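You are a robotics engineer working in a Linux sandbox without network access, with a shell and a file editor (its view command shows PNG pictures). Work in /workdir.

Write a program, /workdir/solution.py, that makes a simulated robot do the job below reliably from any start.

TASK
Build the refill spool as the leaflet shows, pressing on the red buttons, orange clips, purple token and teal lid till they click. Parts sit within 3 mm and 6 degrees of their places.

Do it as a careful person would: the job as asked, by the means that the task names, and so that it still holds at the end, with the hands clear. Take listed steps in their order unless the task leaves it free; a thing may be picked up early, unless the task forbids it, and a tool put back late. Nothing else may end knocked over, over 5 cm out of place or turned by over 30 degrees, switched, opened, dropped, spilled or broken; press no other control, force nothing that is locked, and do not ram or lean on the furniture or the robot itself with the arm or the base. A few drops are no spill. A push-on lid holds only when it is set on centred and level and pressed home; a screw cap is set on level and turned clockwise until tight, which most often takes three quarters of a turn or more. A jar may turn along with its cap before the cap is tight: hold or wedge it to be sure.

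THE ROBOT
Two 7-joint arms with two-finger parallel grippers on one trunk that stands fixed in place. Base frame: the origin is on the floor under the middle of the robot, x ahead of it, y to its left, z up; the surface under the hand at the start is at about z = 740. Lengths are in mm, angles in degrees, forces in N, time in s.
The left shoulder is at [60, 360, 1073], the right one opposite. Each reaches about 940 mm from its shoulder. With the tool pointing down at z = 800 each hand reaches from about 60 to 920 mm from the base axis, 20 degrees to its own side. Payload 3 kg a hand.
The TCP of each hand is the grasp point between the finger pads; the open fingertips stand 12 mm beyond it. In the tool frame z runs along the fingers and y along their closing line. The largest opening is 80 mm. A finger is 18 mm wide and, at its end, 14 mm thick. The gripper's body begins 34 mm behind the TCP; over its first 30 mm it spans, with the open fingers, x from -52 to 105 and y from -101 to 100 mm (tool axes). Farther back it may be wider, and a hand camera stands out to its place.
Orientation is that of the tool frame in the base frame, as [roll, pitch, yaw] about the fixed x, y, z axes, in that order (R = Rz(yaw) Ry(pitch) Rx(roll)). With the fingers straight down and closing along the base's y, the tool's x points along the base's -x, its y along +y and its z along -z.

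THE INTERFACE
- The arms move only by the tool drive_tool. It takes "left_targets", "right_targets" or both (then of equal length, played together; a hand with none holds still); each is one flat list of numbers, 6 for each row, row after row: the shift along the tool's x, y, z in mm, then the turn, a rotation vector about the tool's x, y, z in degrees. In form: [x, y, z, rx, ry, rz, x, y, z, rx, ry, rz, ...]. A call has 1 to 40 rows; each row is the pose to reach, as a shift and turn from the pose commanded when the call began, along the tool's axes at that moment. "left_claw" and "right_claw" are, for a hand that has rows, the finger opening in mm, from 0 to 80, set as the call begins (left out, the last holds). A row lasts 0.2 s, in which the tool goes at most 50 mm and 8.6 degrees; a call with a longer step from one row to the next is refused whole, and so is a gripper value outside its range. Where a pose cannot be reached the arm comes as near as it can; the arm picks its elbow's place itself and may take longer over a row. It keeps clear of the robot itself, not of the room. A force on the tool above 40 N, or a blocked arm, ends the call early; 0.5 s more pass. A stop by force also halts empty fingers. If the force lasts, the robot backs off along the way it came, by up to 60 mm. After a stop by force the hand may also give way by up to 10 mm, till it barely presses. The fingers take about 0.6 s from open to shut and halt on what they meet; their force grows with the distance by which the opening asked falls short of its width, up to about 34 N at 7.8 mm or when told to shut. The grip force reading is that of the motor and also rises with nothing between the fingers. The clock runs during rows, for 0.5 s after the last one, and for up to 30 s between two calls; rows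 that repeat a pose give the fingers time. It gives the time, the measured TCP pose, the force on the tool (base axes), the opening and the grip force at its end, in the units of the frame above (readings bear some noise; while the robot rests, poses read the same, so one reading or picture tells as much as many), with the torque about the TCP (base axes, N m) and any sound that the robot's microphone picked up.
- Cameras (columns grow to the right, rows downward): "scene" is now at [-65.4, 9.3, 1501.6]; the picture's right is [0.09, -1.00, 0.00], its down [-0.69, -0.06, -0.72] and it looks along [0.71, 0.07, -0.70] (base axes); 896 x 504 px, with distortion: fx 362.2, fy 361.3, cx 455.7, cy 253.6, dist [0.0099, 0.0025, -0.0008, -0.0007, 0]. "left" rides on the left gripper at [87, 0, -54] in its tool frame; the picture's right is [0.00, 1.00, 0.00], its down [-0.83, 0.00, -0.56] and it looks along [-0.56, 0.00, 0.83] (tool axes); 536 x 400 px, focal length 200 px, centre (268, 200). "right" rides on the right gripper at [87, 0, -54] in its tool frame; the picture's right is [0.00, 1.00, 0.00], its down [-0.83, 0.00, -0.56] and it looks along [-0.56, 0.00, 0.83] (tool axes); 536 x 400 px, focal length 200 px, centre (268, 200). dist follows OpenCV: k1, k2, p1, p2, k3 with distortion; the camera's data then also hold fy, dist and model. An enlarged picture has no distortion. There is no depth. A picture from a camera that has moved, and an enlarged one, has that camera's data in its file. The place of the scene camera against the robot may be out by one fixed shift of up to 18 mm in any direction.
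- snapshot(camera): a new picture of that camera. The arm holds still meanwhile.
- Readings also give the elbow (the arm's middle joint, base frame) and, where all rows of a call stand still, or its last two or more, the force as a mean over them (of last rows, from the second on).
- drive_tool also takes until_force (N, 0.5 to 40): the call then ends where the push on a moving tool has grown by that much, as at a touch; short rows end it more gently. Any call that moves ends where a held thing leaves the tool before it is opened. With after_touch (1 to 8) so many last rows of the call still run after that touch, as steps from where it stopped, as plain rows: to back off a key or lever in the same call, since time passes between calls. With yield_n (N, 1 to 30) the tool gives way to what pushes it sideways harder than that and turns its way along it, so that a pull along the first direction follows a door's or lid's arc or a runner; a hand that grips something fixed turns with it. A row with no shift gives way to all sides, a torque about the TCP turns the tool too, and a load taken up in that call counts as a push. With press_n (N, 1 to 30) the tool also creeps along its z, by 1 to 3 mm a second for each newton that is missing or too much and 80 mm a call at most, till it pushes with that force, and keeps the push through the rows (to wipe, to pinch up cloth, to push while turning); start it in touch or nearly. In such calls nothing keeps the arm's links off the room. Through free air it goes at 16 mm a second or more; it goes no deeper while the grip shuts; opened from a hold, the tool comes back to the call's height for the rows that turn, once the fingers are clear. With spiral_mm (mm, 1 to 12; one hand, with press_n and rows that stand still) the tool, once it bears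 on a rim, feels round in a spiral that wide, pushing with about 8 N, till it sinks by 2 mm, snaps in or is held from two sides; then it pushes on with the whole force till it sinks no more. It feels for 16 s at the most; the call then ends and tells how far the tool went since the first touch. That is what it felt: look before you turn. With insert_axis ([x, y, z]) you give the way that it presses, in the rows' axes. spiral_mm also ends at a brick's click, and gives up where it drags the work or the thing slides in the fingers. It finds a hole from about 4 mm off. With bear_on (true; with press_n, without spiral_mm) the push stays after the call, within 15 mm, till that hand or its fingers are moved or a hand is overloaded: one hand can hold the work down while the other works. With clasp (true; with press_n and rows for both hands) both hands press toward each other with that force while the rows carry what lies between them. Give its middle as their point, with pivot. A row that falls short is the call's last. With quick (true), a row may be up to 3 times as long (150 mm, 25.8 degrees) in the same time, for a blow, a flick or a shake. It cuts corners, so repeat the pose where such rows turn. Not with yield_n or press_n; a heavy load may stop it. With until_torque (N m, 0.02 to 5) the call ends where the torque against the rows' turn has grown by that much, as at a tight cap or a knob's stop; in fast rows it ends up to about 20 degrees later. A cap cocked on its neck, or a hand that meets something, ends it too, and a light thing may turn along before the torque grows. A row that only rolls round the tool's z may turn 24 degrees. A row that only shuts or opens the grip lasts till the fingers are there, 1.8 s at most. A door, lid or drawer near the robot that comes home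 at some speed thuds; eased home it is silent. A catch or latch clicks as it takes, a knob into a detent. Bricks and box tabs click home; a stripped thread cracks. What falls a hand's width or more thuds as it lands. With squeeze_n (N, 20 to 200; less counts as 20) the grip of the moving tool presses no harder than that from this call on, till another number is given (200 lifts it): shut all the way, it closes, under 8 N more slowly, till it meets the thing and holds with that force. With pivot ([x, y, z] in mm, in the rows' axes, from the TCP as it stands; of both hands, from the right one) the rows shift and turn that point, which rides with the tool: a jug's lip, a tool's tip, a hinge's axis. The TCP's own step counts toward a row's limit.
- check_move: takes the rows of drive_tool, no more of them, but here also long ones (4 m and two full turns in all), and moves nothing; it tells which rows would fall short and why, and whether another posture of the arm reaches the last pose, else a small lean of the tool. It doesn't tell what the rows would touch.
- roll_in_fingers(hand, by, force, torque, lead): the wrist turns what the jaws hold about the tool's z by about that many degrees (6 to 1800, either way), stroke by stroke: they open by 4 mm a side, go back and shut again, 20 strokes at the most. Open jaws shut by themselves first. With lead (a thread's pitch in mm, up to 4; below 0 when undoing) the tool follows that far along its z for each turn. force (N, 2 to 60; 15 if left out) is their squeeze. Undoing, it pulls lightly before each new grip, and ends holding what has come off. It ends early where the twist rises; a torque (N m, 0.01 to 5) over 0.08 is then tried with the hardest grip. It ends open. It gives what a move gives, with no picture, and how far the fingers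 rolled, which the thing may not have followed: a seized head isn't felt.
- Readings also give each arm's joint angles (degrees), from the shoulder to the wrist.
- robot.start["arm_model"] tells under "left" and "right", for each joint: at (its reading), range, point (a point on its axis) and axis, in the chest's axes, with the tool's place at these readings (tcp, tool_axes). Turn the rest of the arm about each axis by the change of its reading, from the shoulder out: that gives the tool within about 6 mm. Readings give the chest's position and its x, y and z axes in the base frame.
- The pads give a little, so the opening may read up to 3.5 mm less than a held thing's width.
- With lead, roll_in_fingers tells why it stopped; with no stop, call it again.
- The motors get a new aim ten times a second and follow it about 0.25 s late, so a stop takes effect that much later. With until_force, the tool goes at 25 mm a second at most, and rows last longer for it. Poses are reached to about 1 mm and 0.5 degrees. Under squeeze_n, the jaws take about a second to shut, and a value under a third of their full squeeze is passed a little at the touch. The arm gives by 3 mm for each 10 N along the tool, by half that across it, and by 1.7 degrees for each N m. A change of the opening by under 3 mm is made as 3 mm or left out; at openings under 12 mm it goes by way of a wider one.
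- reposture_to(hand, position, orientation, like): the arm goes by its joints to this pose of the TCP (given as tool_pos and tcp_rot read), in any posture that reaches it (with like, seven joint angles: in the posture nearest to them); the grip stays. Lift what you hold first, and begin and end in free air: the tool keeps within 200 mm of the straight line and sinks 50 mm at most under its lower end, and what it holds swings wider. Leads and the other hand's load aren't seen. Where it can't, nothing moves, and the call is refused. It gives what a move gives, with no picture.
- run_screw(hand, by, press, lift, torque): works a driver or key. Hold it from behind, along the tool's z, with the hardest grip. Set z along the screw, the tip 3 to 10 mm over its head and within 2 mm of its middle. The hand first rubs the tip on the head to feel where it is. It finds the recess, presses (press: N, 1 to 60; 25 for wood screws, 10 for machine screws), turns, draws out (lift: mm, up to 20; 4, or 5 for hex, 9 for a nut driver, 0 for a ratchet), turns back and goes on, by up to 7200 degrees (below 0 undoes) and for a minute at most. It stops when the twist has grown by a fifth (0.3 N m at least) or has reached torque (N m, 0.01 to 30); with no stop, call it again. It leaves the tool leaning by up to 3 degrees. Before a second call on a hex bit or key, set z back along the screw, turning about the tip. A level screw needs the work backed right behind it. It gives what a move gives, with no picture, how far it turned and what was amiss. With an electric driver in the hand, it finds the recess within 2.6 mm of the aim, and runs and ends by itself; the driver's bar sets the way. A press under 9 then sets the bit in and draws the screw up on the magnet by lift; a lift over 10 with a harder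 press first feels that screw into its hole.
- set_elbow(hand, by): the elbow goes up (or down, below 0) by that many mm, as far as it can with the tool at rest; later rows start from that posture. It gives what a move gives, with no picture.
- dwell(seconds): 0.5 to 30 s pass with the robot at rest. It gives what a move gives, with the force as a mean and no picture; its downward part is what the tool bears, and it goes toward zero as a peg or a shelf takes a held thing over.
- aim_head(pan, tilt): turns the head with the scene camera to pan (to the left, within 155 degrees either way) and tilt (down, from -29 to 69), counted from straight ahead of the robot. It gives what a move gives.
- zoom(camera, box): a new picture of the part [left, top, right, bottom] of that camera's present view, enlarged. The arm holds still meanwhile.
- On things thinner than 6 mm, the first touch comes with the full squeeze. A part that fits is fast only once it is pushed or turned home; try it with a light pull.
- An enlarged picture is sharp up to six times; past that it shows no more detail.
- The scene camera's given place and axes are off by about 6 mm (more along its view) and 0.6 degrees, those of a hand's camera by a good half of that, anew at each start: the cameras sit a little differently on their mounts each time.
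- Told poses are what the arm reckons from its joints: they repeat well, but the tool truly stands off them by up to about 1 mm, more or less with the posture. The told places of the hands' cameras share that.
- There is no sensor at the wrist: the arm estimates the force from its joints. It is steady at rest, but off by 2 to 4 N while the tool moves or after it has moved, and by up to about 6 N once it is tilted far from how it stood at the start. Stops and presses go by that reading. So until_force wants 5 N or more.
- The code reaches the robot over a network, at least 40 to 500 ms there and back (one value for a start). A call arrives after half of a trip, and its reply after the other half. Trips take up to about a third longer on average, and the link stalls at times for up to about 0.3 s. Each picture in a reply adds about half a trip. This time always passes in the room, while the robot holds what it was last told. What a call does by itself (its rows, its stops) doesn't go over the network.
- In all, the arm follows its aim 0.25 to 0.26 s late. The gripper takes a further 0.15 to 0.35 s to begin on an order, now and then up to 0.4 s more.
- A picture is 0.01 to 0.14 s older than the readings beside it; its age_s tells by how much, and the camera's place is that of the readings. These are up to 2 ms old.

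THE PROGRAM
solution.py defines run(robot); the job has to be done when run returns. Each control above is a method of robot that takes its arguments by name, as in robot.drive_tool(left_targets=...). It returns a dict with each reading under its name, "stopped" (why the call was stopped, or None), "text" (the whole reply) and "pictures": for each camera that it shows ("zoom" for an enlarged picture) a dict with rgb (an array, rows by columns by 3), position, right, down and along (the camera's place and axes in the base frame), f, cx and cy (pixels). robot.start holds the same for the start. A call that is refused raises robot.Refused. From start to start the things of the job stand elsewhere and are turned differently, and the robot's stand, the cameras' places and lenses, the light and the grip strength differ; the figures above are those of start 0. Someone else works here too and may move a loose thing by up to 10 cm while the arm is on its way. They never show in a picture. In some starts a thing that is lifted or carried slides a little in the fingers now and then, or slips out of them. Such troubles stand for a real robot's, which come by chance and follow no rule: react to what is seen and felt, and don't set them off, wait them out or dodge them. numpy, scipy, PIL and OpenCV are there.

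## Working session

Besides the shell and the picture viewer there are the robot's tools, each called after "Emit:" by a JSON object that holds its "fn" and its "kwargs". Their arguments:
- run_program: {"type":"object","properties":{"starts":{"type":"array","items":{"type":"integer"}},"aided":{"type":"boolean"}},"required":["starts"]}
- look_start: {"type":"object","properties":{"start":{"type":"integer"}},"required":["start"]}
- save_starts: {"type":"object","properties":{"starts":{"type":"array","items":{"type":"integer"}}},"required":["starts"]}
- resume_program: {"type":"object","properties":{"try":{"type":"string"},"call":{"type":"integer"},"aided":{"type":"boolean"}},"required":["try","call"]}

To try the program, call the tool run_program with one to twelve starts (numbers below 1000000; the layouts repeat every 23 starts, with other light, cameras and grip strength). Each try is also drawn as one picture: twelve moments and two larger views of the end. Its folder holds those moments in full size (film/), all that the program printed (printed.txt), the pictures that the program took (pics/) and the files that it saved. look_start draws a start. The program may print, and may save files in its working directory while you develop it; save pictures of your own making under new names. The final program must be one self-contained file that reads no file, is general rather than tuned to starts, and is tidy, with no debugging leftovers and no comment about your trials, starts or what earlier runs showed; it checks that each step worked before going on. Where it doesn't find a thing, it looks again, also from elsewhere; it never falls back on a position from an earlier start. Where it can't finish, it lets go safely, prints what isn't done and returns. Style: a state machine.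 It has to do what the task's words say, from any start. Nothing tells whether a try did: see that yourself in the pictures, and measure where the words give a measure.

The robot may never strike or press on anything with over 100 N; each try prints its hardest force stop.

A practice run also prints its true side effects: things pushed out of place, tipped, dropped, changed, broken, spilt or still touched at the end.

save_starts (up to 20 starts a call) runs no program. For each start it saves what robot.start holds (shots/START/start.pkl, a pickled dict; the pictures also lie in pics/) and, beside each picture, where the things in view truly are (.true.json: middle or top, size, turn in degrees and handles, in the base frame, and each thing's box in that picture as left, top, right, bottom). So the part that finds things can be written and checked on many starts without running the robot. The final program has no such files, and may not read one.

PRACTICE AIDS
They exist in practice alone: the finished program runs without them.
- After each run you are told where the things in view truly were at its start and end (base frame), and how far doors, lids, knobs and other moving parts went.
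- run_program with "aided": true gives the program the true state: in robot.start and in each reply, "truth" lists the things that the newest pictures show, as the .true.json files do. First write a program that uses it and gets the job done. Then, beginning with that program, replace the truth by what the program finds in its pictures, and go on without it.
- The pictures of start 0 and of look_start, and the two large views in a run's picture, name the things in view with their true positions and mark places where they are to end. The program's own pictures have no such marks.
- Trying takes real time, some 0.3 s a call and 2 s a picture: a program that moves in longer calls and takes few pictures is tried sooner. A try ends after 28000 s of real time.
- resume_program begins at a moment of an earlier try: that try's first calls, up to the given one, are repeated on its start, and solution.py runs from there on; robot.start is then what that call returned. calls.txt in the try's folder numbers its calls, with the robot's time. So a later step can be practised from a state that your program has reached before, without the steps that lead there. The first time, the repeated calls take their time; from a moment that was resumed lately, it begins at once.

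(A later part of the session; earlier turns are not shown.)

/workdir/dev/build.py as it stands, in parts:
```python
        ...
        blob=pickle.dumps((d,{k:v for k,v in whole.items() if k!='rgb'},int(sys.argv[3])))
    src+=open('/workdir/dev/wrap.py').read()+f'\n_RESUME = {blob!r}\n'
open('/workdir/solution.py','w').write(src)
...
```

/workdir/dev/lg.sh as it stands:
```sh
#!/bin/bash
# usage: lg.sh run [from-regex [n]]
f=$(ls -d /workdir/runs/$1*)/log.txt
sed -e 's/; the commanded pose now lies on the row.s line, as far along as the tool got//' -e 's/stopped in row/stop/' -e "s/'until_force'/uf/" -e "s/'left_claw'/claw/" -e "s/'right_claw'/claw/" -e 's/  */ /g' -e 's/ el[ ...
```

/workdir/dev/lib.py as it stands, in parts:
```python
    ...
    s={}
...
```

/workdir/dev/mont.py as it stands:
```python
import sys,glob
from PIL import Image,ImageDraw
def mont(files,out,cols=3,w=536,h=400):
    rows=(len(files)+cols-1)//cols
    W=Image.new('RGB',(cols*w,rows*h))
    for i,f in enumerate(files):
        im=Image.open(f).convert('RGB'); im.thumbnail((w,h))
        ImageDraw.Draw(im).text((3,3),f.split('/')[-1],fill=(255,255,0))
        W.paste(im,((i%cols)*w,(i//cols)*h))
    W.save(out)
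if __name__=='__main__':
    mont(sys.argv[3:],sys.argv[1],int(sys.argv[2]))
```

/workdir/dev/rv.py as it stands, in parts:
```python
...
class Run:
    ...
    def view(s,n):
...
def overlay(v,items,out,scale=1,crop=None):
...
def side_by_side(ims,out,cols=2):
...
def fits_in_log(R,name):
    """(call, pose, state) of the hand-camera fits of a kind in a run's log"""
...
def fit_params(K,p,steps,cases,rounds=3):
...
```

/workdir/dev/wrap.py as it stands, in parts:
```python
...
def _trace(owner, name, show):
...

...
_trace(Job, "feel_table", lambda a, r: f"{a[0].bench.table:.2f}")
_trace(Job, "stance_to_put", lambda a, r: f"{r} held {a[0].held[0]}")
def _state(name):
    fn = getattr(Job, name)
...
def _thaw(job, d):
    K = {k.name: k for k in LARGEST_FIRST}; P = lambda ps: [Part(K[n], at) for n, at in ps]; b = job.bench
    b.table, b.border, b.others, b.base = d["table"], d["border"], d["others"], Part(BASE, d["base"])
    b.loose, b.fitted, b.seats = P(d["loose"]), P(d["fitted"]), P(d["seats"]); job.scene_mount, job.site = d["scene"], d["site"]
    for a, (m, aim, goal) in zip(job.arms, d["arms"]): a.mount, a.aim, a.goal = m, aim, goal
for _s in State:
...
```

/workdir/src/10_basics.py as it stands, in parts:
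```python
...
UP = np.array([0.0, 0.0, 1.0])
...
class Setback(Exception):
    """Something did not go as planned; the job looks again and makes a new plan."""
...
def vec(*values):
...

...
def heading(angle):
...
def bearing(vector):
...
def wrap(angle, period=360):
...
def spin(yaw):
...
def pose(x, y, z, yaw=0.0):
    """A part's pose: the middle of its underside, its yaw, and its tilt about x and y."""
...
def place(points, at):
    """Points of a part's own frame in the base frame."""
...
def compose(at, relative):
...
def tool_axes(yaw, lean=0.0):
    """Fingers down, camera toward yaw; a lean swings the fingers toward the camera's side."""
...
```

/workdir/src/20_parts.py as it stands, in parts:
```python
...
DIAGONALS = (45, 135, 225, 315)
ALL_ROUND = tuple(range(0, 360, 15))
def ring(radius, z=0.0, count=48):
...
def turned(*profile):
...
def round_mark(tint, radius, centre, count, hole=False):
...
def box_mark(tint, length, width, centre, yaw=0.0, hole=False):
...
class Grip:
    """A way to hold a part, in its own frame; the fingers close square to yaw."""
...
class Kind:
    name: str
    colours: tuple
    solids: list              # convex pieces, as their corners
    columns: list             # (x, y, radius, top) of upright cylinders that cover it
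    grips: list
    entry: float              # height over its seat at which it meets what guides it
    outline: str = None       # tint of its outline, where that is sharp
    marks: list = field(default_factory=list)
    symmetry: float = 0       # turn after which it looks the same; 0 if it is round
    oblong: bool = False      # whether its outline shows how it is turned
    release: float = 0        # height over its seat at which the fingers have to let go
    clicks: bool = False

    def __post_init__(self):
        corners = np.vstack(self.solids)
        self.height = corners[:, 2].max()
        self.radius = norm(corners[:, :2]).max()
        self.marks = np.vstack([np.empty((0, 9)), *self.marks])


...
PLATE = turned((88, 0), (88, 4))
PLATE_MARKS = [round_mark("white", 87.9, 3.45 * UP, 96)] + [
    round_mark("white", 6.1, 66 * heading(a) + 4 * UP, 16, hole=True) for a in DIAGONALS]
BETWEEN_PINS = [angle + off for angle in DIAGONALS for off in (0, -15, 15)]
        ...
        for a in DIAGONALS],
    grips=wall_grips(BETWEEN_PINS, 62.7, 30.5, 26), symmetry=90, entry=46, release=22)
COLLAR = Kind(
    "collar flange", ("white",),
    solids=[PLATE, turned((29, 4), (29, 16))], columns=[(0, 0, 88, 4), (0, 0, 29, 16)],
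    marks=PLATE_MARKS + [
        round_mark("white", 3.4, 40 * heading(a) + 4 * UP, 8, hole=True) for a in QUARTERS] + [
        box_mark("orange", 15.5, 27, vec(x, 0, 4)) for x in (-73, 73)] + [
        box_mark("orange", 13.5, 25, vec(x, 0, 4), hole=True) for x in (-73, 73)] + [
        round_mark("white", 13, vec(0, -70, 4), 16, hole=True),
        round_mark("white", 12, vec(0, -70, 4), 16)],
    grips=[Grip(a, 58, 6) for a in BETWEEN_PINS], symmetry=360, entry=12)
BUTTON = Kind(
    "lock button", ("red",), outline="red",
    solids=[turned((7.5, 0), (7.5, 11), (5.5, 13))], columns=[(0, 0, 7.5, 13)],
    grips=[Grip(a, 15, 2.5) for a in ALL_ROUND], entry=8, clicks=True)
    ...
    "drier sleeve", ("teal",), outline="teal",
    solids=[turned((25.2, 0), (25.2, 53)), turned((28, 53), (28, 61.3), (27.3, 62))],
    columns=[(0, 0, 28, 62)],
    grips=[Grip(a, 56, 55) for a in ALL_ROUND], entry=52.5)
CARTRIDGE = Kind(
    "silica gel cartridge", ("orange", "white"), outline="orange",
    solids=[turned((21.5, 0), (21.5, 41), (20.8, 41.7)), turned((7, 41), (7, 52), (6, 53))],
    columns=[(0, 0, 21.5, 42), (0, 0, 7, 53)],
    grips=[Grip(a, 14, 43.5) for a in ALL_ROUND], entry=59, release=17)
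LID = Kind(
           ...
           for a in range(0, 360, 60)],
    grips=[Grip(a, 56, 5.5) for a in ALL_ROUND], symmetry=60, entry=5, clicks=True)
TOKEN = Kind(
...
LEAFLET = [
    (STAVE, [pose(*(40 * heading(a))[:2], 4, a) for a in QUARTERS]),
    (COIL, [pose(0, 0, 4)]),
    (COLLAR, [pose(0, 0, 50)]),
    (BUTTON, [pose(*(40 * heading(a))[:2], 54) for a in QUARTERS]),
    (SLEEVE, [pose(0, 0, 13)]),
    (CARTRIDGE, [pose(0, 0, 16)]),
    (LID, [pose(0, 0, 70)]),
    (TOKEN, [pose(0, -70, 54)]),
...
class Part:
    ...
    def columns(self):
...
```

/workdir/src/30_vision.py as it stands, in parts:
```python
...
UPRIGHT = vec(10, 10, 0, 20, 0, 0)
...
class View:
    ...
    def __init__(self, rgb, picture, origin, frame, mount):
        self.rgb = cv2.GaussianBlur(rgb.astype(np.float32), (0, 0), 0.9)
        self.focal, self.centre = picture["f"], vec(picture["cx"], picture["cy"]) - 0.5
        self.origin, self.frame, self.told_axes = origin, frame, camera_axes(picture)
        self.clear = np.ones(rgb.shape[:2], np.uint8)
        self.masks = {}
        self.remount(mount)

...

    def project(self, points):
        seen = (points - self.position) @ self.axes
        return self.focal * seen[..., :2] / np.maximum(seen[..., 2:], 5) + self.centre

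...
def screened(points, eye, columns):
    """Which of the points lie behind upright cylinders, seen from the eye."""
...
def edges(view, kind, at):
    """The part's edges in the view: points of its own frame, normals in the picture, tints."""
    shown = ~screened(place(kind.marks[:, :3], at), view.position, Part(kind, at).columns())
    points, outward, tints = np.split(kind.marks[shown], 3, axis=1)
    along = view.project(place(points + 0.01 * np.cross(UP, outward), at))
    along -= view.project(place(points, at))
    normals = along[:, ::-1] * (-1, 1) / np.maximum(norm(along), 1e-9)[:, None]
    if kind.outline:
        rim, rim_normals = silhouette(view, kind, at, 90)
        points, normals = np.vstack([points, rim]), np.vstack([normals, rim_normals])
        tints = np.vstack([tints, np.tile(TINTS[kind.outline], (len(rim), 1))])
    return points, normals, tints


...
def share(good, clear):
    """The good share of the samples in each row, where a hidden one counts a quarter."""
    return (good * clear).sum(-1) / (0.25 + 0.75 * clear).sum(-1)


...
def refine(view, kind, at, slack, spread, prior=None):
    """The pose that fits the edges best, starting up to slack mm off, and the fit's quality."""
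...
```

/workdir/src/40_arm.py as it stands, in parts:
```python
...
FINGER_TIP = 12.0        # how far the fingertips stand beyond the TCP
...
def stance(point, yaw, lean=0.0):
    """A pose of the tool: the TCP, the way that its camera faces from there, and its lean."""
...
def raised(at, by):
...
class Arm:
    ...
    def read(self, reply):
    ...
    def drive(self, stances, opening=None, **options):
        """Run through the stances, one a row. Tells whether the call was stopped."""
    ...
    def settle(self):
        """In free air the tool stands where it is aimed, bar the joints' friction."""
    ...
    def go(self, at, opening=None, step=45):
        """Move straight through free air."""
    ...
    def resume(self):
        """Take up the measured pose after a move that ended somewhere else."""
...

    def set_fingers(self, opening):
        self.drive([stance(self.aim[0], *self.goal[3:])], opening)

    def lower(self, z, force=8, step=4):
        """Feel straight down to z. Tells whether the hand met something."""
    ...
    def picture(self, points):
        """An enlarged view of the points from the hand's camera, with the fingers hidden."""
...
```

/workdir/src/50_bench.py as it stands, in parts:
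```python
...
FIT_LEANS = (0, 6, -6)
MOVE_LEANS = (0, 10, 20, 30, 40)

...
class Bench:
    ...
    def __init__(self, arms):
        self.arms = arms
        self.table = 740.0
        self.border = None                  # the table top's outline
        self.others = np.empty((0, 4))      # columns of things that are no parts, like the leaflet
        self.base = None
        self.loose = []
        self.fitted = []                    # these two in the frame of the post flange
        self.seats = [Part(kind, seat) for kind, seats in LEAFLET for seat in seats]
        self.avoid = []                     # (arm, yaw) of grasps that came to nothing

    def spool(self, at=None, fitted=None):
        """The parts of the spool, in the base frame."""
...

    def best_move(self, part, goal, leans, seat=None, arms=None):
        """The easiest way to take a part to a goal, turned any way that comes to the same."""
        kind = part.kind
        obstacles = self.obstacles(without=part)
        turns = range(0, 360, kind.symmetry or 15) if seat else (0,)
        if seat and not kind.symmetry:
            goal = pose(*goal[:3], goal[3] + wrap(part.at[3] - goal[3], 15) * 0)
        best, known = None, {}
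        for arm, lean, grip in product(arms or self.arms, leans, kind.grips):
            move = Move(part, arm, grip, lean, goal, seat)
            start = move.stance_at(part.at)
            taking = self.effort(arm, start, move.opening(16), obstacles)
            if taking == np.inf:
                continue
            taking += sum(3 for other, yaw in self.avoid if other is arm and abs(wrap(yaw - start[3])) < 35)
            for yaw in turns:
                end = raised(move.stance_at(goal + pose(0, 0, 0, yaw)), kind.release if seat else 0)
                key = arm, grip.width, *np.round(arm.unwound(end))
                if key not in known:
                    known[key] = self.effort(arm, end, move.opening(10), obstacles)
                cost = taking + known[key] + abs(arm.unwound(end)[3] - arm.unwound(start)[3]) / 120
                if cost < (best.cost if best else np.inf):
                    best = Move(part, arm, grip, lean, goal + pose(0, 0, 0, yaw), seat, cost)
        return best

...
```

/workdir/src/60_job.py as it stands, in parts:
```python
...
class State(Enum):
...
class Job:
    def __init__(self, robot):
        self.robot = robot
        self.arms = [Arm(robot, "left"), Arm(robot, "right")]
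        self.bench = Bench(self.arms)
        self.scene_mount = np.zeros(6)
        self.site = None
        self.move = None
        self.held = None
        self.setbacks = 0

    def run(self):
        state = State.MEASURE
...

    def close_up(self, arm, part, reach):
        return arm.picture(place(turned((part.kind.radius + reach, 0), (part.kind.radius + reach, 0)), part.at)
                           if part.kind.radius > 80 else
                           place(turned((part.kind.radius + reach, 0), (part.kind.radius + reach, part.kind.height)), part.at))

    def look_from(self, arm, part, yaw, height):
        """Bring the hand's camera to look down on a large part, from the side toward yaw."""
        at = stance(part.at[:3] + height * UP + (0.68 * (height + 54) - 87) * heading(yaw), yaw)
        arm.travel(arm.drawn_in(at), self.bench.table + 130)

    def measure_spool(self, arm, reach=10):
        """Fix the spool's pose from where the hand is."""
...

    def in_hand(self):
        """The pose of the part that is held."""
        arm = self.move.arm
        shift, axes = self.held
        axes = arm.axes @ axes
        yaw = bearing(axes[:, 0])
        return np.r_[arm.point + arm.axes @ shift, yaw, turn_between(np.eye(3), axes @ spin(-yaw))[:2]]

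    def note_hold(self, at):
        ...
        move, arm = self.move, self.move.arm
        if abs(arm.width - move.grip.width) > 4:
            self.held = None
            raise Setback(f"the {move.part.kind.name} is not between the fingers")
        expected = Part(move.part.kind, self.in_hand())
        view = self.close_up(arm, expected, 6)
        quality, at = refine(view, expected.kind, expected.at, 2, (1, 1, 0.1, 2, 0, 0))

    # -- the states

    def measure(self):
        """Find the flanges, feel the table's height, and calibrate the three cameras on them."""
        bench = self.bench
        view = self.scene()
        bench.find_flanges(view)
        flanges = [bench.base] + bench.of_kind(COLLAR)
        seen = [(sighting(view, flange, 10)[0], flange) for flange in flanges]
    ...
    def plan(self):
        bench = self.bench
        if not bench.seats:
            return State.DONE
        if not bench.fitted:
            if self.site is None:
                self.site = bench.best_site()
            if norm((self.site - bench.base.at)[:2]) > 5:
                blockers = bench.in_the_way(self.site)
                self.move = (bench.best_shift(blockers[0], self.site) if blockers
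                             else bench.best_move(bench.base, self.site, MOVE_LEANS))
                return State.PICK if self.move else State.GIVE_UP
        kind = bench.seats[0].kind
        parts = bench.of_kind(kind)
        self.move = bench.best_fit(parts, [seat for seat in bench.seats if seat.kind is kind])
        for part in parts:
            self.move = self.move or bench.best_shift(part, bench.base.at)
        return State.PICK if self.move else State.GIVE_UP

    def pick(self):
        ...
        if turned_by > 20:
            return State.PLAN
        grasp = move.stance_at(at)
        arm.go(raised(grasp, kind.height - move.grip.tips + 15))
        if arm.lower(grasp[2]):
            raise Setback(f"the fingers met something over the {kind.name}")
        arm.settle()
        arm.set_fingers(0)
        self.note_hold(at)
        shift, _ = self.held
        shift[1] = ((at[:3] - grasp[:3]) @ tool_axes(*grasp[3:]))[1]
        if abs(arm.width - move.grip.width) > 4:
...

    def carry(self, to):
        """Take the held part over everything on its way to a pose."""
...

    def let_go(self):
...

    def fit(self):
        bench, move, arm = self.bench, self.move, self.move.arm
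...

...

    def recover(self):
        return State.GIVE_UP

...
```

View /workdir/pics/a.png

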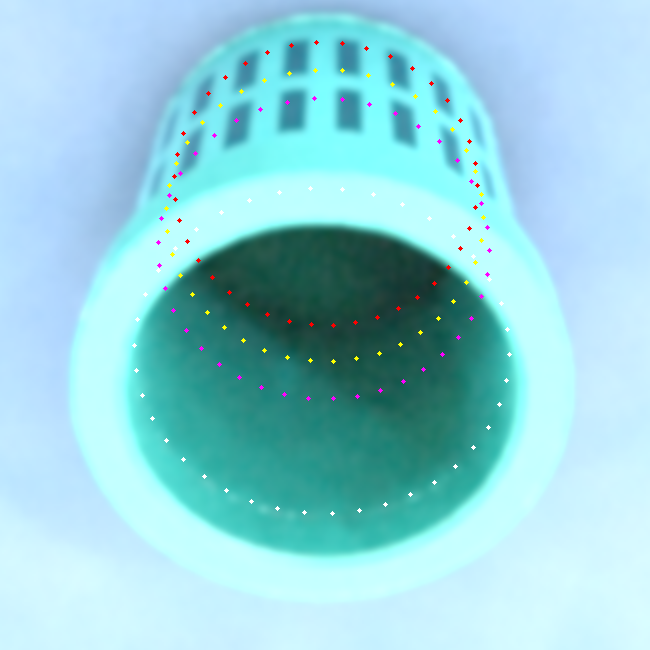

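View /workdir/pics/m1.png

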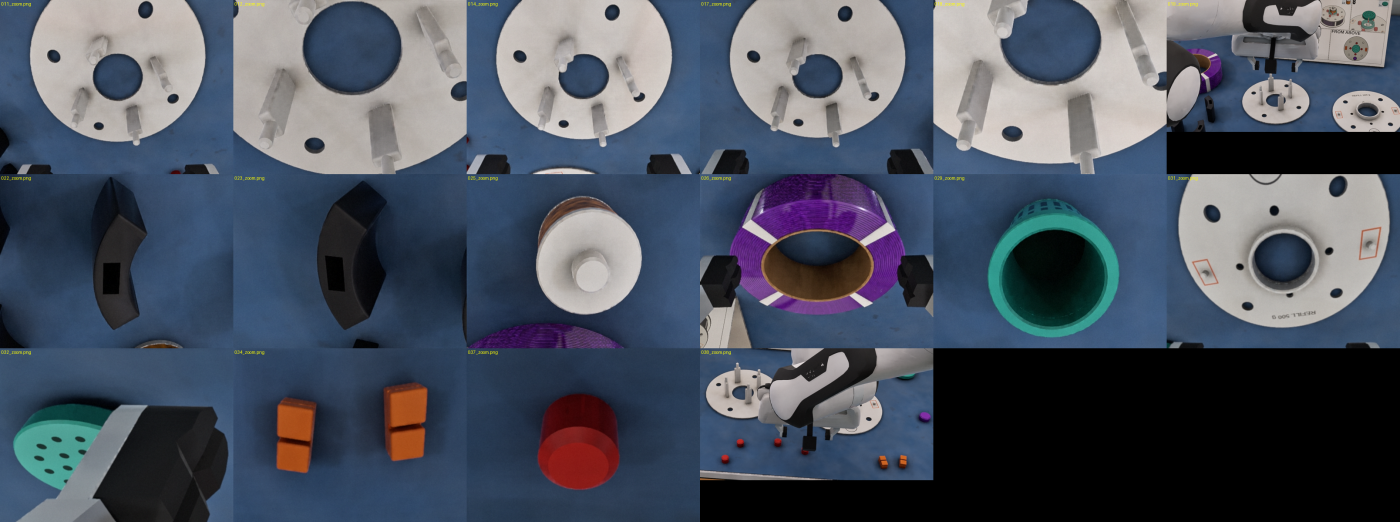

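```bash
cd /workdir && ls runs | head -8; python3 dev/mont.py pics/m1.png 4 $(ls runs/001_start0/pics/*zoom.png runs/002*/pics/*zoom.png 2>/dev/null| head -16) ; python3 -c "
import cv2; im=cv2.imread('/workdir/pics/m1.png'); print(im.shape); cv2.imwrite('/workdir/pics/m1.png',cv2.resize(im,None,fx=1200/im.shape[1],fy=1200/im.shape[1],interpolation=cv2.INTER_AREA))"; ls runs/004_start0/pics/*.png | wc -l
```

```text
001_start0
003_start0
004_start0
005_start0
006_start0
007_start0
007_start1
007_start10
(1200, 2144, 3)
35
```

View /workdir/pics/m1.png

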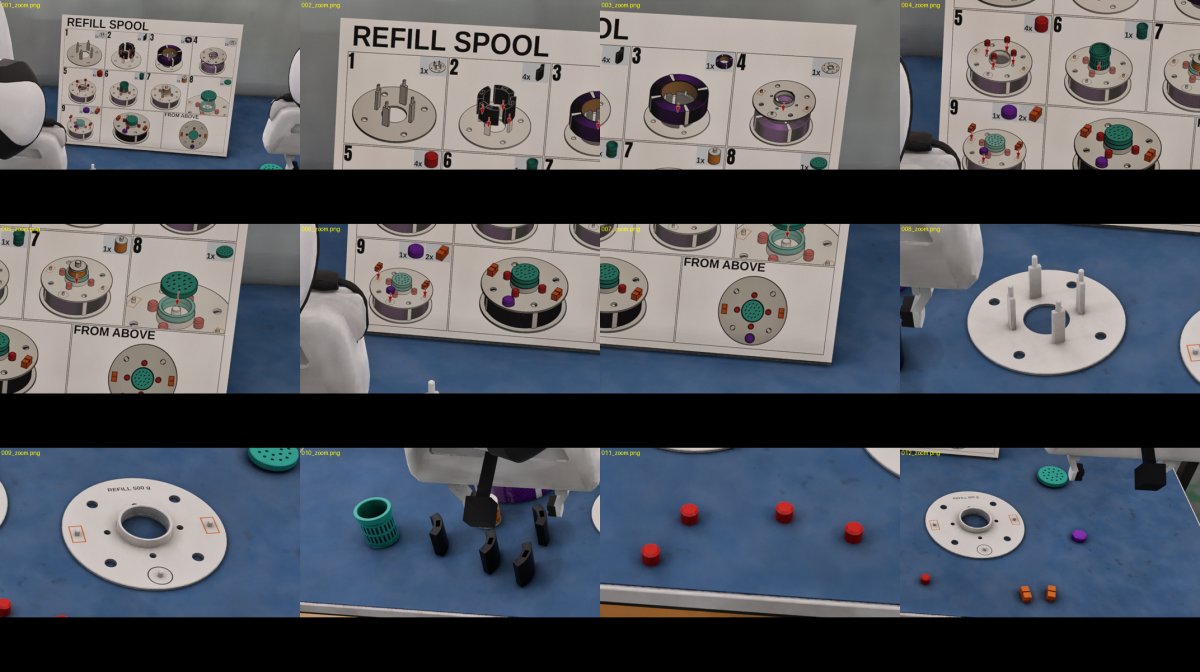

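```bash
cd /workdir && cat > /tmp/a.py <<'EOF'
exec(open('/workdir/dev/rv.py').read())
R=Run('011')
a=cv2.imread('runs/001_start0/pics/005_zoom.png')[0:260,60:720,::-1]; a=cv2.resize(a,None,fx=1.7,fy=1.7,interpolation=cv2.INTER_CUBIC)
b=overlay(R.view(341),[(CARTRIDGE,pose(752.89,346.79,739.58))],None,2,(100,10,420,340))
c=cv2.imread(R.d+'/film/11_623s.png')[...,::-1]; print(c.shape)
side_by_side([a,b],'pics/a.png',2)
EOF
python3 /tmp/a.py
```

```text
(400, 640, 3)
```

View /workdir/pics/a.png

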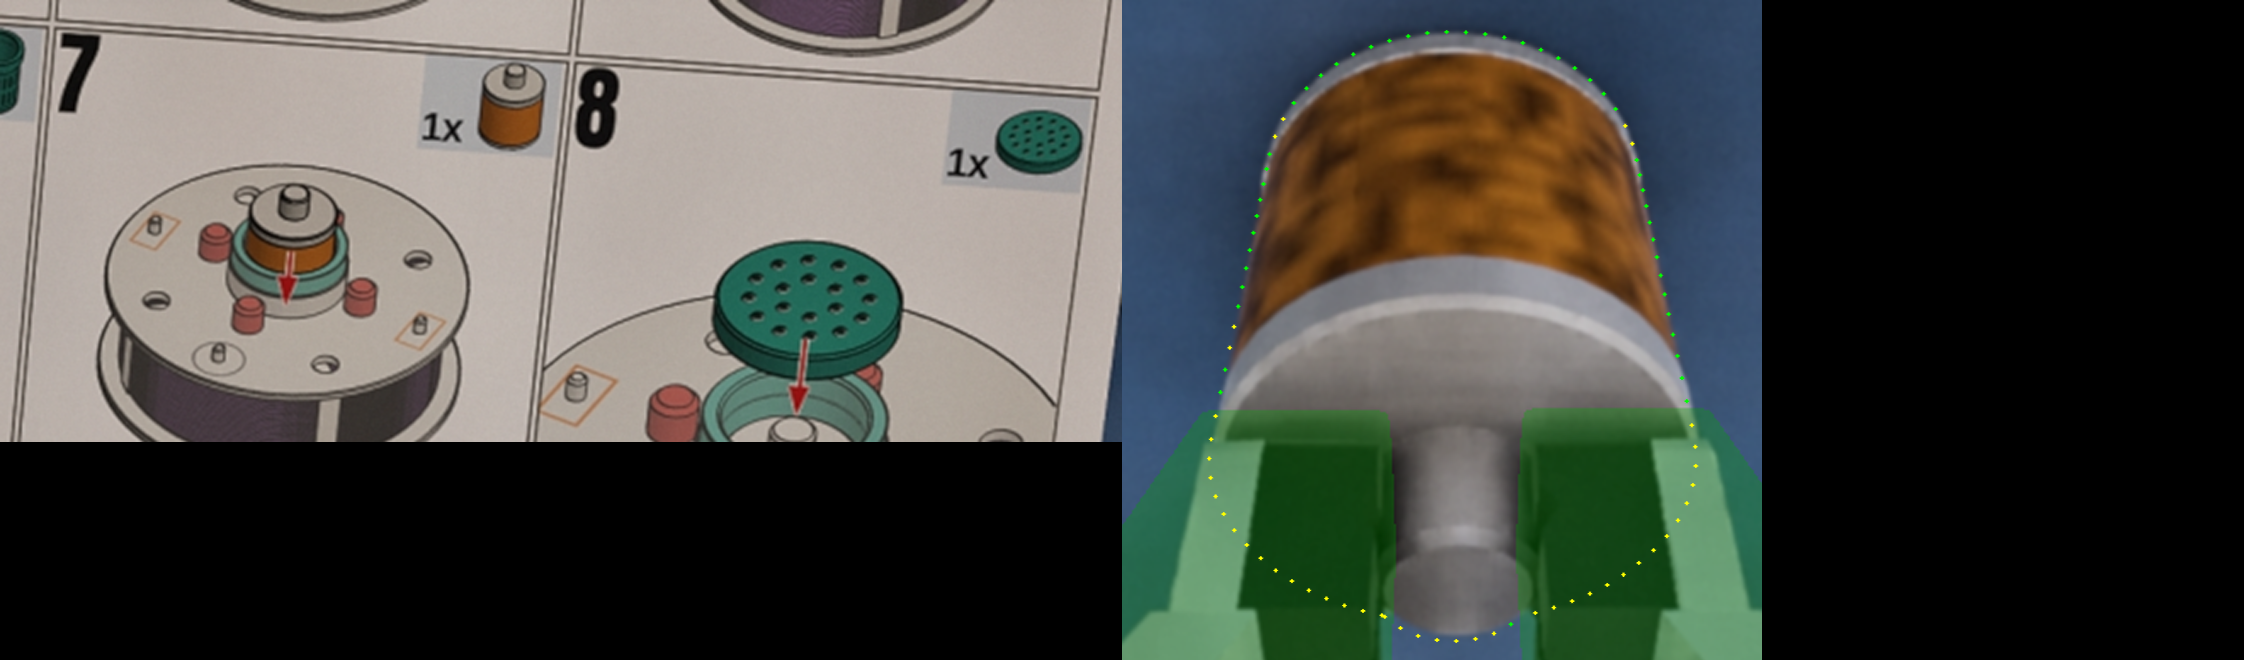

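```bash
cd /workdir && cat > /tmp/a.py <<'EOF'
exec(open('/workdir/dev/rv.py').read())
R=Run('011'); R0=Run('010')
def cases(R,name,ok=('pick',)):
    return [(R.view(n),a,UPRIGHT) for n,a,d,s in fits_in_log(R,name) if s in ok and abs(a[2]-739.7)<1.5]
# collar details, from table views and assembled views
cs=cases(R0,'collar')[:1]+[(R.view(n),a+pose(0,0,50),UPRIGHT) for n,a,d,s in fits_in_log(R,'spool') if s=='check'][:4]
def K(ox,oy,t,r1,r2,cy,cx,hz,rr,hr,ph):
    return Kind("c",("white",),solids=COLLAR.solids,columns=COLLAR.columns,grips=[],symmetry=360,entry=0,
     marks=[round_mark("white",rr,hz*UP,96)]+[round_mark("white",hr,66*heading(a)+4*UP,16,hole=True) for a in DIAGONALS]+[box_mark("orange",ox,oy,vec(x,0,4)) for x in(-cx,cx)]+[box_mark("orange",ox-t,oy-t,vec(x,0,4),hole=True) for x in(-cx,cx)]
     +[round_mark("white",r1,vec(0,-cy,4),16,hole=True),round_mark("white",r2,vec(0,-cy,4),16)])
p=fit_params(K,[15.5,27,2,13,12,70,73,3.45,87.9,6.1,0],[.5,.5,.4,.3,.3,.4,.4,.4,.2,.2,0],cs)
cs=cases(R,'lock')
def K(r,h,ct,cz,b): return Kind("b",("red",),outline="red",solids=[turned((r-b,0),(r,b),(r,h-cz),(r-ct,h))],columns=BUTTON.columns,grips=[],entry=0)
print(len(cs)); fit_params(K,[7.5,13,2,2,0.1],[.1,.3,.3,.3,.2],cs)
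cs=cases(R,'drier')
def K(r,R_,z,h,c): return Kind("b",("teal",),outline="teal",solids=[turned((r,0),(r,z)),turned((R_,z),(R_,h-c),(R_-c,h))],columns=BUTTON.columns,grips=[],entry=0)
print(len(cs)); fit_params(K,[25.2,28,52,62,.7],[.2,.2,0,.3,.3],cs)
EOF
python3 /tmp/a.py
```

```text
start 0.6030919953227016
0.6874161674401087 [14.5  26.    2.8  13.   11.7  70.   73.    3.45 87.9   6.1   0.  ]
0.7775581289792168 [15.   26.25  3.   13.15 11.85 70.   73.    3.25 88.    6.2   0.  ]
0.7927179776095096 [15.12 26.38  3.1  13.15 11.85 69.9  73.    3.15 88.05  6.2   0.  ]
8
start 0.8392207530315923
0.8392207530315923 [ 7.5 13.   2.   2.   0.1]
0.8392207530315923 [ 7.5 13.   2.   2.   0.1]
0.8392207530315923 [ 7.5 13.   2.   2.   0.1]
2
start 0.8189564557029247
0.8189564557029247 [25.2 28.  52.  62.   0.7]
0.8363014801099133 [25.2  28.   52.   61.85  0.7 ]
0.8538355806161801 [25.3  28.   52.   61.85  0.7 ]
```

```bash
cd /workdir && python3 - <<'EOF'
p='src/20_parts.py'; s=open(p).read()
for a,b in [('round_mark("white", 87.9, 3.45 * UP, 96)','round_mark("white", 88, 3.3 * UP, 96)'),('round_mark("white", 6.1,','round_mark("white", 6.2,'),
 ('box_mark("orange", 15.5, 27,','box_mark("orange", 15.1, 26.4,'),('box_mark("orange", 13.5, 25,','box_mark("orange", 12, 23.3,'),
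 ('round_mark("white", 13, vec','round_mark("white", 13.15, vec'),('round_mark("white", 12, vec','round_mark("white", 11.85, vec'),
 ("turned((25.2, 0), (25.2, 53)), turned((28, 53), (28, 61.3), (27.3, 62))","turned((25.3, 0), (25.3, 52)), turned((28, 52), (28, 61.2), (27.3, 61.9))"),
 ("grips=[Grip(a, 56, 55) for a in ALL_ROUND], entry=52.5)","grips=[Grip(a, 56, 54.5) for a in ALL_ROUND], deep_grips=[Grip(a, 56, 46) for a in ALL_ROUND],\n    entry=52)"),
 ("grips=[Grip(a, 14, 43.5) for a in ALL_ROUND], entry=59, release=17)","grips=[Grip(a, 14, 43.5) for a in ALL_ROUND], deep_grips=[Grip(a, 42, 15) for a in ALL_ROUND],\n    entry=59, release=26)"),
 ("grips=[Grip(a, 56, 5.5) for a in ALL_ROUND], symmetry=60,","grips=[Grip(a, 56, 6) for a in ALL_ROUND], deep_grips=[Grip(a, 56, 2.5) for a in ALL_ROUND],\n    symmetry=60,"),
 ("symmetry=90, entry=46, release=22)","symmetry=90, entry=46, release=22,\n    press_radius=63)"),
 ("pose(0, 0, 13)","pose(0, 0, 14)"),("pose(0, 0, 16)","pose(0, 0, 17)"),("pose(0, 0, 70)","pose(0, 0, 71)"),
 ("""    outline: str = None ""","""    deep_grips: list = None   # safer ones that serve only to move it about the table
    outline: str = None """),
 ("""    clicks: bool = False
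""","""    press_radius: float = 0   # how far from its middle the fingertips can press on it
    clicks: bool = False
"""),
 ("""        self.marks = np.vstack([np.empty""","""        self.deep_grips = self.deep_grips or self.grips
        self.marks = np.vstack([np.empty"""),
 ]:
    assert a in s,a; s=s.replace(a,b)
open(p,'w').write(s)

p='src/30_vision.py'; s=open(p).read()
for a,b in [("""    def project(self, points):""",'''    def reframe(self, origin, axes):
        """From now on, take points in another frame."""
        self.position, self.axes = (self.position - origin) @ axes, axes.T @ self.axes

    def project(self, points):'''),
("""        self.masks = {}
        self.remount""","""        self.screens = np.empty((0, 4))     # upright cylinders that may stand before a part
        self.masks = {}
        self.remount"""),
("""    return points, normals, tints
""","""    shown = ~screened(place(points, at), view.position, view.screens)
    return points[shown], normals[shown], tints[shown]
"""),
("(0.25 + 0.75 * clear).sum(-1)","np.maximum((0.25 + 0.75 * clear).sum(-1), 1)"),
 ]:
    assert a in s,a; s=s.replace(a,b)
open(p,'w').write(s)

p='src/40_arm.py'; s=open(p).read()
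for a,b in [("""    def set_fingers(self, opening):""",'''    def feel_round(self, radius):
        """Search in a spiral, pressing lightly, until what is under the hand sinks in."""
        self.drive([self.goal], press_n=10, spiral_mm=radius)
        self.resume()

    def push(self, force):
        """Press down on what the hand touches with that force, and ease off."""
        at = self.goal.copy()
        self.drive([raised(at, -depth) for depth in np.arange(2, 31, 2)], until_force=force)
        self.drive([stance((*at[:2], self.point[2]), *at[3:])])

    def set_fingers(self, opening):'''),
 ]:
    assert a in s,a; s=s.replace(a,b)
open(p,'w').write(s)

p='src/50_bench.py'; s=open(p).read()
for a,b in [("""        if seat and not kind.symmetry:
            goal = pose(*goal[:3], goal[3] + wrap(part.at[3] - goal[3], 15) * 0)
""",""),
("product(arms or self.arms, leans, kind.grips)","product(self.arms, leans, kind.grips if seat else kind.deep_grips)"),
("seat=None, arms=None)","seat=None)"),("MOVE_LEANS = (0, 10, 20, 30, 40)","MOVE_LEANS = (0, 10, 20, 30, 40, 45, 50)"),
 ]:
    assert a in s,a; s=s.replace(a,b)
open(p,'w').write(s)

p='src/60_job.py'; s=open(p).read()
i=s.index("    def close_up(self"); j=s.index("    def look_from")
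s=s[:i]+'''    @staticmethod
    def close_up(arm, part, reach):
        levels = (0,) if part.kind.radius > 80 else (0, part.kind.height)
        return arm.picture(place(turned(*((part.kind.radius + reach, z) for z in levels)), part.at))

'''+s[j:]
i=s.index("    def in_hand(self"); j=s.index("    # -- the states")
s=s[:i]+'''    # -- holding

    def in_hand(self):
        """The pose of the part that is held."""
        return compose(pose(*self.move.arm.point, self.move.arm.yaw), self.held)

    def stance_to_put(self, at):
        """The tool's pose that has the held part at a pose."""
        yaw = at[3] - self.held[3]
        return stance(at[:3] - spin(yaw) @ self.held[:3], yaw, self.move.lean)

    def see_hold(self, guess):
        """The quality and pose of the held part's fit in a picture, in the frame of the hand."""
        move, arm = self.move, self.move.arm
        if abs(arm.width - move.grip.width) > 4:
            raise Setback(f"the {move.part.kind.name} is not between the fingers")
        view = self.close_up(arm, Part(move.part.kind, self.in_hand()), 8)
        view.reframe(arm.point, arm.axes @ tool_axes(0, move.lean).T)
        return refine(view, move.part.kind, guess, 2, (2, 0.3, 1, 0.5, 0, 2))

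    def check_hold(self):
        """See that the part sits between the fingers as it did when it was taken."""
        self.see_hold(self.first_seen[1])

'''+s[j:]
i=s.index("        self.note_hold(at)"); j=s.index("    def carry(self")
s=s[:i]+'''        self.held = pose(*(at[:3] - arm.point) @ spin(arm.yaw), at[3] - arm.yaw)
        self.held[1] = ((at[:3] - grasp[:3]) @ spin(grasp[3]))[1]
        if kind.oblong:
            self.held[3] = -move.grip.yaw
        self.first_seen = self.see_hold(self.held)
        return State.FIT if move.seat else State.SET_DOWN

'''+s[j:]
i=s.index("    def fit(self"); j=s.index("    def recover(self")
s=s[:i]+'''    def seated(self):
        """The pose that the part of the present move has in its seat."""
        return compose(self.bench.base.at, self.move.seat.at)

    def fit(self):
        move, arm, kind = self.move, self.move.arm, self.move.part.kind
        small = kind.radius < 50
        move.seat.at[3] = move.goal[3] - self.bench.base.at[3] if move.goal is not None else 0
        self.carry(raised(self.seated(), kind.entry + (45 if small else 10)))
        self.check_hold()
        if small:
            self.measure_spool(arm)
        home = self.stance_to_put(self.seated())
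        enough = home[2] + (kind.entry / 2 if kind.clicks else kind.release + 1.5)
        self.clicks_before = arm.clicks
        for shift in [vec(0, 0, 0), *ring(1, 0, 4), *ring(2, 0, 6)]:
            arm.go(raised(home, kind.entry + 4) + stance(shift, 0))
            arm.lower(home[2] + kind.release - 3, force=10, step=2)
            if kind.clicks and arm.point[2] > enough:
                arm.feel_round(3)
            if arm.point[2] < enough:
                self.let_go()
                return State.PRESS if kind.clicks or kind.release else State.CHECK
            arm.go(raised(arm.goal, 5))
        raise Setback(f"the {kind.name} does not go into its place")

    def press(self):
        """Press on the part with shut fingers, till it clicks or is felt to be home."""
        arm, kind = self.move.arm, self.move.part.kind
        at = self.seated()
        top = at[:3] + kind.height * UP + kind.press_radius * heading(bearing(arm.point - at[:3]))
        home = stance(top + FINGER_TIP * UP, *arm.goal[3:])
        arm.go(raised(home, kind.release + 12), opening=0)
        arm.settle()
        arm.lower(home[2] - 8, step=2)
        if kind.clicks:
            for force in (22, 30, 38, 38):
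                if arm.clicks == self.clicks_before:
                    arm.push(force)
        elif arm.point[2] > home[2] + 2.5:
            arm.feel_round(2)
        proud = arm.point[2] - home[2]
        arm.go(raised(arm.goal, 30), step=20)
        if abs(proud) > 2.5 or (kind.clicks and arm.clicks == self.clicks_before):
            raise Setback(f"the {kind.name} is not home: {proud:.1f} mm")
        return State.CHECK

    def check(self):
        bench, move, arm = self.bench, self.move, self.move.arm
        others = np.vstack([part.columns() for part in bench.spool()])
        bench.loose.remove(move.part)
        bench.seats.remove(move.seat)
        bench.fitted.append(move.seat)
        self.look_from(arm, bench.base, arm.goal[3], 170)
        view = self.measure_spool(arm)
        view.screens = others
        refine(view, move.part.kind, self.seated(), 3, (3, 3, 0, 6, 0, 0))
        return State.SURVEY

'''+s[j:]
s=s.replace("        self.held = None\n        self.setbacks","        self.held = None\n        self.first_seen = None\n        self.clicks_before = 0\n        self.setbacks")
s=s.replace("""        move.seat.at[3] = move.goal[3] - self.bench.base.at[3] if move.goal is not None else 0
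""","")
s=s.replace("""        return State.PICK if self.move else State.GIVE_UP

    def pick""","""        if self.move and self.move.seat:
            self.move.seat.at[3] = self.move.goal[3] - bench.base.at[3]
        return State.PICK if self.move else State.GIVE_UP

    def pick""")
s=s.replace("""        self.clicks_before = arm.clicks
        for shift""","""        self.clicks_before = arm.clicks
        for shift""")
open(p,'w').write(s)
p='dev/wrap.py'; s=open(p).read()
s=s.replace('''_trace(Job, "stance_to_put", lambda a, r: f"{r} held {a[0].held[0]}")\n''','')
open(p,'w').write(s)
EOF
grep -n "^== survey" runs/011_start0/log.txt | tail -2; python3 dev/build.py dev runs/011_start0 $(grep "^== survey" runs/011_start0/log.txt | tail -1 | sed 's/.*#\([0-9]*\).*/\1/'); python3 - <<'EOF'
import pickle,glob
print(sorted(glob.glob('/workdir/runs/011_start0/state_3*')))
EOF
```

```text
168:== survey #312 t481 lock button
205:== survey #332 t513 drier sleeve
built 1394 lines
['/workdir/runs/011_start0/state_312.pkl', '/workdir/runs/011_start0/state_315.pkl', '/workdir/runs/011_start0/state_321.pkl', '/workdir/runs/011_start0/state_332.pkl', '/workdir/runs/011_start0/state_335.pkl', '/workdir/runs/011_start0/state_341.pkl']
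```

```bash
cd /workdir && python3 - <<'EOF'
p='dev/wrap.py'; s=open(p).read()
s=s.replace("""    for a, (m, aim, goal) in zip""","""    for p in b.fitted + b.seats: p.at[2] = dict(LEAFLET)[p.kind][0][2]
    for a, (m, aim, goal) in zip""")
open(p,'w').write(s)
p='src/50_bench.py'; s=open(p).read()
s=s.replace("[Part(kind, seat) for kind, seats in LEAFLET","[Part(kind, seat.copy()) for kind, seats in LEAFLET")
open(p,'w').write(s)
EOF
python3 dev/build.py dev runs/011_start0 332
```

```text
built 1395 lines
```

Emit:
{"fn": "resume_program", "kwargs": {"try": "011_start0", "call": 332}}

```text
start 0: the program ran to its end; ended at 624 s after 59 calls; force stops 0; side effects: spool gel is still touched; picture: runs/012_start0/film.png
truly, at the start (base frame, mm): post flange middle [796.0, 93.0, 771.0], turned -66.0 degrees; hub stave middle [725.0, 250.0, 763.0], turned -71.0 degrees; hub stave middle [658.0, 315.0, 763.0], turned -89.0 degrees; hub stave middle [637.0, 256.0, 763.0], turned -97.0 degrees; hub stave middle [689.0, 406.0, 763.0], turned -74.0 degrees; refill coil middle [877.0, 329.0, 762.0], turned -92.0 degrees; collar flange middle [768.0, -144.0, 748.0], turned -79.0 degrees; drier sleeve middle [697.0, 506.0, 771.0], turned -104.0 degrees; silica gel cartridge middle [753.0, 347.0, 766.0], turned -80.0 degrees; lock button middle [629.0, 82.0, 746.0], turned -85.0 degrees; lock button middle [582.0, 109.0, 746.0], turned -96.0 degrees; lock button middle [621.0, -56.0, 746.0], turned -130.0 degrees; lock button middle [639.0, 2.0, 746.0], turned -60.0 degrees; vented lid middle [910.0, -300.0, 746.0], turned -74.0 degrees; strand clip middle [603.0, -215.0, 746.0], turned -81.0 degrees; strand clip middle [608.0, -255.0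, 746.0], turned -99.0 degrees
truly, at the end (base frame, mm): post flange middle [720.0, 48.0, 771.0], turned -63.0 degrees; hub stave middle [737.0, 16.0, 767.0], turned -64.0 degrees; refill coil middle [720.0, 49.0, 766.0], turned -62.0 degrees; collar flange middle [720.0, 47.0, 798.0], turned -63.0 degrees; drier sleeve middle [720.0, 47.0, 785.0], turned -104.0 degrees; silica gel cartridge middle [721.0, 46.0, 812.0], turned -80.0 degrees; lock button middle [756.0, 67.0, 801.0], turned -29.0 degrees; lock button middle [702.0, 84.0, 801.0], turned -115.0 degrees; lock button middle [685.0, 30.0, 801.0], turned -145.0 degrees; lock button middle [738.0, 13.0, 801.0], turned 13.0 degrees; vented lid middle [910.0, -300.0, 746.0], turned -74.0 degrees; strand clip middle [603.0, -215.0, 746.0], turned -81.0 degrees; strand clip middle [608.0, -255.0, 746.0], turned -99.0 degrees; colour token middle [747.0, -324.0, 745.0], turned -120.0 degrees; leaflet middle [1072.0, 4.0, 873.0], turned -93.0 degrees
Setback: the silica gel cartridge does not go into its place
Not done: silica gel cartridge, vented lid, purple token, strand clip, strand clip
```

```bash
cd /workdir && dev/lg.sh 012 "== pick" 32
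```

```text
== pick #335 t517 silica gel cartridge
 #336 t522 l n11 {claw: 30.0} [759.4 351.2 870.2] yaw120.2 F [ 0. -2.7 0.2] w 30.2 
 locate: silica gel cartridge q0.87 [752.57 347.35 739.7 0. ] d [-6.22 -2.7 0. 0. ] 
 #338 t523 l n3 [752.6 347.4 819.7] yaw120.2 F [-0.2 0. 0. ] w 30.2 
 #339 t525 l n7 {uf: 8} [752.8 347.6 795. ] yaw120.1 F [-0.7 -1. -1.9] w 30.2 
 #340 t526 l n1 {claw: 0.0} [752.7 347.6 795. ] yaw120.2 F [-0.9 -1.1 -1.9] w 12.8 
 refine: silica gel cartridge q0.79 [ -1.2 0.23 -56.21 -120.2 0. -0.24] d [-1.05 0.23 -0.91 0. 0. -0.24] 
== fit #341 t526 silica gel cartridge
 #342 t528 l n6 [752.2 347.6 916.3] yaw120.2 F [-0.9 -0.8 -2.1] w 12.8 
 #343 t531 l n12 [720.3 48.4 915.8] yaw117.9 F [ 0.4 -0.5 -2.6] w 12.8 
 refine: silica gel cartridge q0.72 [ -1.24 0.12 -56.39 -120.2 0. -0.84] d [-0.04 -0.12 -0.18 0. 0. -0.6 ] 
 locate: spool q0.93 [720.64 47.86 739.7 -62.5 ] d [ 0.5 -0.87 0. -0.05] 
 #346 t532 l n2 [720.4 48.8 875.4] yaw117.9 F [-0.6 -0.8 -0.2] w 12.8 
 #347 t536 l n21 {uf: 10} [721.7 48. 854.5] yaw118.0 F [-0.2 -0.8 -1.1] w 12.8 stop 15 (left hand): FORCE
 #348 t538 l n10 {uf: 10} [721.5 47.8 852.7] yaw117.9 F [ 0. -0.2 -2. ] w 12.8 stop 5 (left hand): FORCE
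 #349 t539 l n9 {uf: 10} [721. 47.7 851. ] yaw117.4 F [ 0.2 -0.4 -0.9] w 12.8 stop 5 (left hand): FORCE
 #350 t541 l n8 {uf: 10} [721.1 47.8 849.4] yaw117.4 F [-0.1 -0.7 -0.8] w 12.8 stop 5 (left hand): FORCE
 #351 t542 l n2 [720.3 47.9 855.1] yaw117.4 F [ 0.2 0.1 -2.2] w 12.8 
 #352 t543 l n2 [721.4 48.3 875.2] yaw117.4 F [-0.6 -0.1 -1.8] w 12.8 
 #353 t547 l n21 {uf: 10} [722.2 47.5 848.6] yaw117.9 F [ 0.5 -0.7 -1.7] w 12.8 stop 18 (left hand): FORCE
 #354 t549 l n7 {uf: 10} [722.3 47.6 847.1] yaw117.9 F [ 0.7 -1.6 -1.9] w 12.8 stop 6 (left hand): FORCE
 #355 t551 l n7 {uf: 10} [722.1 47.7 844.9] yaw117.9 F [ 0.4 -1.2 -1.8] w 12.5 stop 7 (left hand): FORCE
 #356 t552 l n5 {uf: 10} [722.4 47.4 843.5] yaw117.9 F [ 0.5 -1.1 -0.9] w 12.5 stop 5 (left hand): FORCE
 #357 t553 l n2 [721.7 47.7 848.3] yaw117.9 F [-0.2 -0.6 -3. ] w 12.5 
 #358 t554 l n2 [720.6 48.6 875.1] yaw117.9 F [ 0.1 -0.6 -3. ] w 12.5 
 #359 t559 l n21 {uf: 10} [721.5 48.6 843.4] yaw117.9 F [-0.7 -1.3 -1. ] w 12.5 stop 21 (left hand): FORCE
 #360 t561 l n5 {uf: 10} [721.3 49. 840.5] yaw117.9 F [ 0.5 -1.1 0.3] w 12.5 stop 5 (left hand): FORCE
 #361 t562 l n3 {uf: 10} [721.7 48.5 840.3] yaw117.9 F [ 0.4 -0.9 6.7] w 12.8 
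 #362 t563 l n2 [720.7 49.4 840.5] yaw117.9 F [-0.2 -0.5 -2. ] w 12.5 
 #363 t564 l n2 [719.7 48.3 874.8] yaw117.9 F [-1.1 -0.6 -2.1] w 12.5 
 #364 t569 l n20 {uf: 10} [720.5 47.4 840.3] yaw117.9 F [-0.2 -0.4 7.4] w 12.5 
 #365 t570 l n2 [719.4 48.3 840.6] yaw117.9 F [-0.2 -1.4 0.1] w 12.5 
```

```bash
cd /workdir && python3 - <<'EOF'
p='src/60_job.py'; s=open(p).read()
s=s.replace("enough = home[2] + (kind.entry / 2 if kind.clicks else kind.release + 1.5)","enough = home[2] + (kind.entry / 2 if kind.clicks else kind.entry - 12 if kind.release else 1.5)")
open(p,'w').write(s)
EOF
python3 dev/build.py dev runs/011_start0 332
```

```text
built 1395 lines
```

Emit:
{"fn": "resume_program", "kwargs": {"try": "011_start0", "call": 332}}

```text
start 0: the program ran to its end; ended at 552 s after 24 calls; force stops 0; side effects: none; picture: runs/013_start0/film.png
truly, at the start (base frame, mm): post flange middle [796.0, 93.0, 771.0], turned -66.0 degrees; hub stave middle [725.0, 250.0, 763.0], turned -71.0 degrees; hub stave middle [658.0, 315.0, 763.0], turned -89.0 degrees; hub stave middle [637.0, 256.0, 763.0], turned -97.0 degrees; hub stave middle [689.0, 406.0, 763.0], turned -74.0 degrees; refill coil middle [877.0, 329.0, 762.0], turned -92.0 degrees; collar flange middle [768.0, -144.0, 748.0], turned -79.0 degrees; drier sleeve middle [697.0, 506.0, 771.0], turned -104.0 degrees; silica gel cartridge middle [753.0, 347.0, 766.0], turned -80.0 degrees; lock button middle [629.0, 82.0, 746.0], turned -85.0 degrees; lock button middle [582.0, 109.0, 746.0], turned -96.0 degrees; lock button middle [621.0, -56.0, 746.0], turned -130.0 degrees; lock button middle [639.0, 2.0, 746.0], turned -60.0 degrees; vented lid middle [910.0, -300.0, 746.0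], turned -74.0 degrees; strand clip middle [603.0, -215.0, 746.0], turned -81.0 degrees; strand clip middle [608.0, -255.0, 746.0], turned -99.0 degrees
truly, at the end (base frame, mm): post flange middle [720.0, 48.0, 771.0], turned -63.0 degrees; refill coil middle [721.0, 49.0, 766.0], turned -62.0 degrees; collar flange middle [721.0, 48.0, 798.0], turned -63.0 degrees; drier sleeve middle [721.0, 48.0, 785.0], turned -106.0 degrees; silica gel cartridge middle [722.0, 48.0, 811.0], turned -82.0 degrees; lock button middle [756.0, 67.0, 801.0], turned -29.0 degrees; lock button middle [702.0, 84.0, 801.0], turned -115.0 degrees; lock button middle [685.0, 30.0, 801.0], turned -145.0 degrees; lock button middle [738.0, 13.0, 801.0], turned 13.0 degrees; vented lid middle [910.0, -300.0, 746.0], turned -74.0 degrees; strand clip middle [603.0, -215.0, 746.0], turned -81.0 degrees; strand clip middle [608.0, -255.0, 746.0], turned -99.0 degrees; colour token middle [747.0, -324.0, 745.0], turned -120.0 degrees; leaflet middle [1072.0, 4.0, 873.0], turned -93.0 degrees
Setback: the silica gel cartridge is not home: 27.6 mm
Not done: silica gel cartridge, vented lid, purple token, strand clip, strand clip
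```

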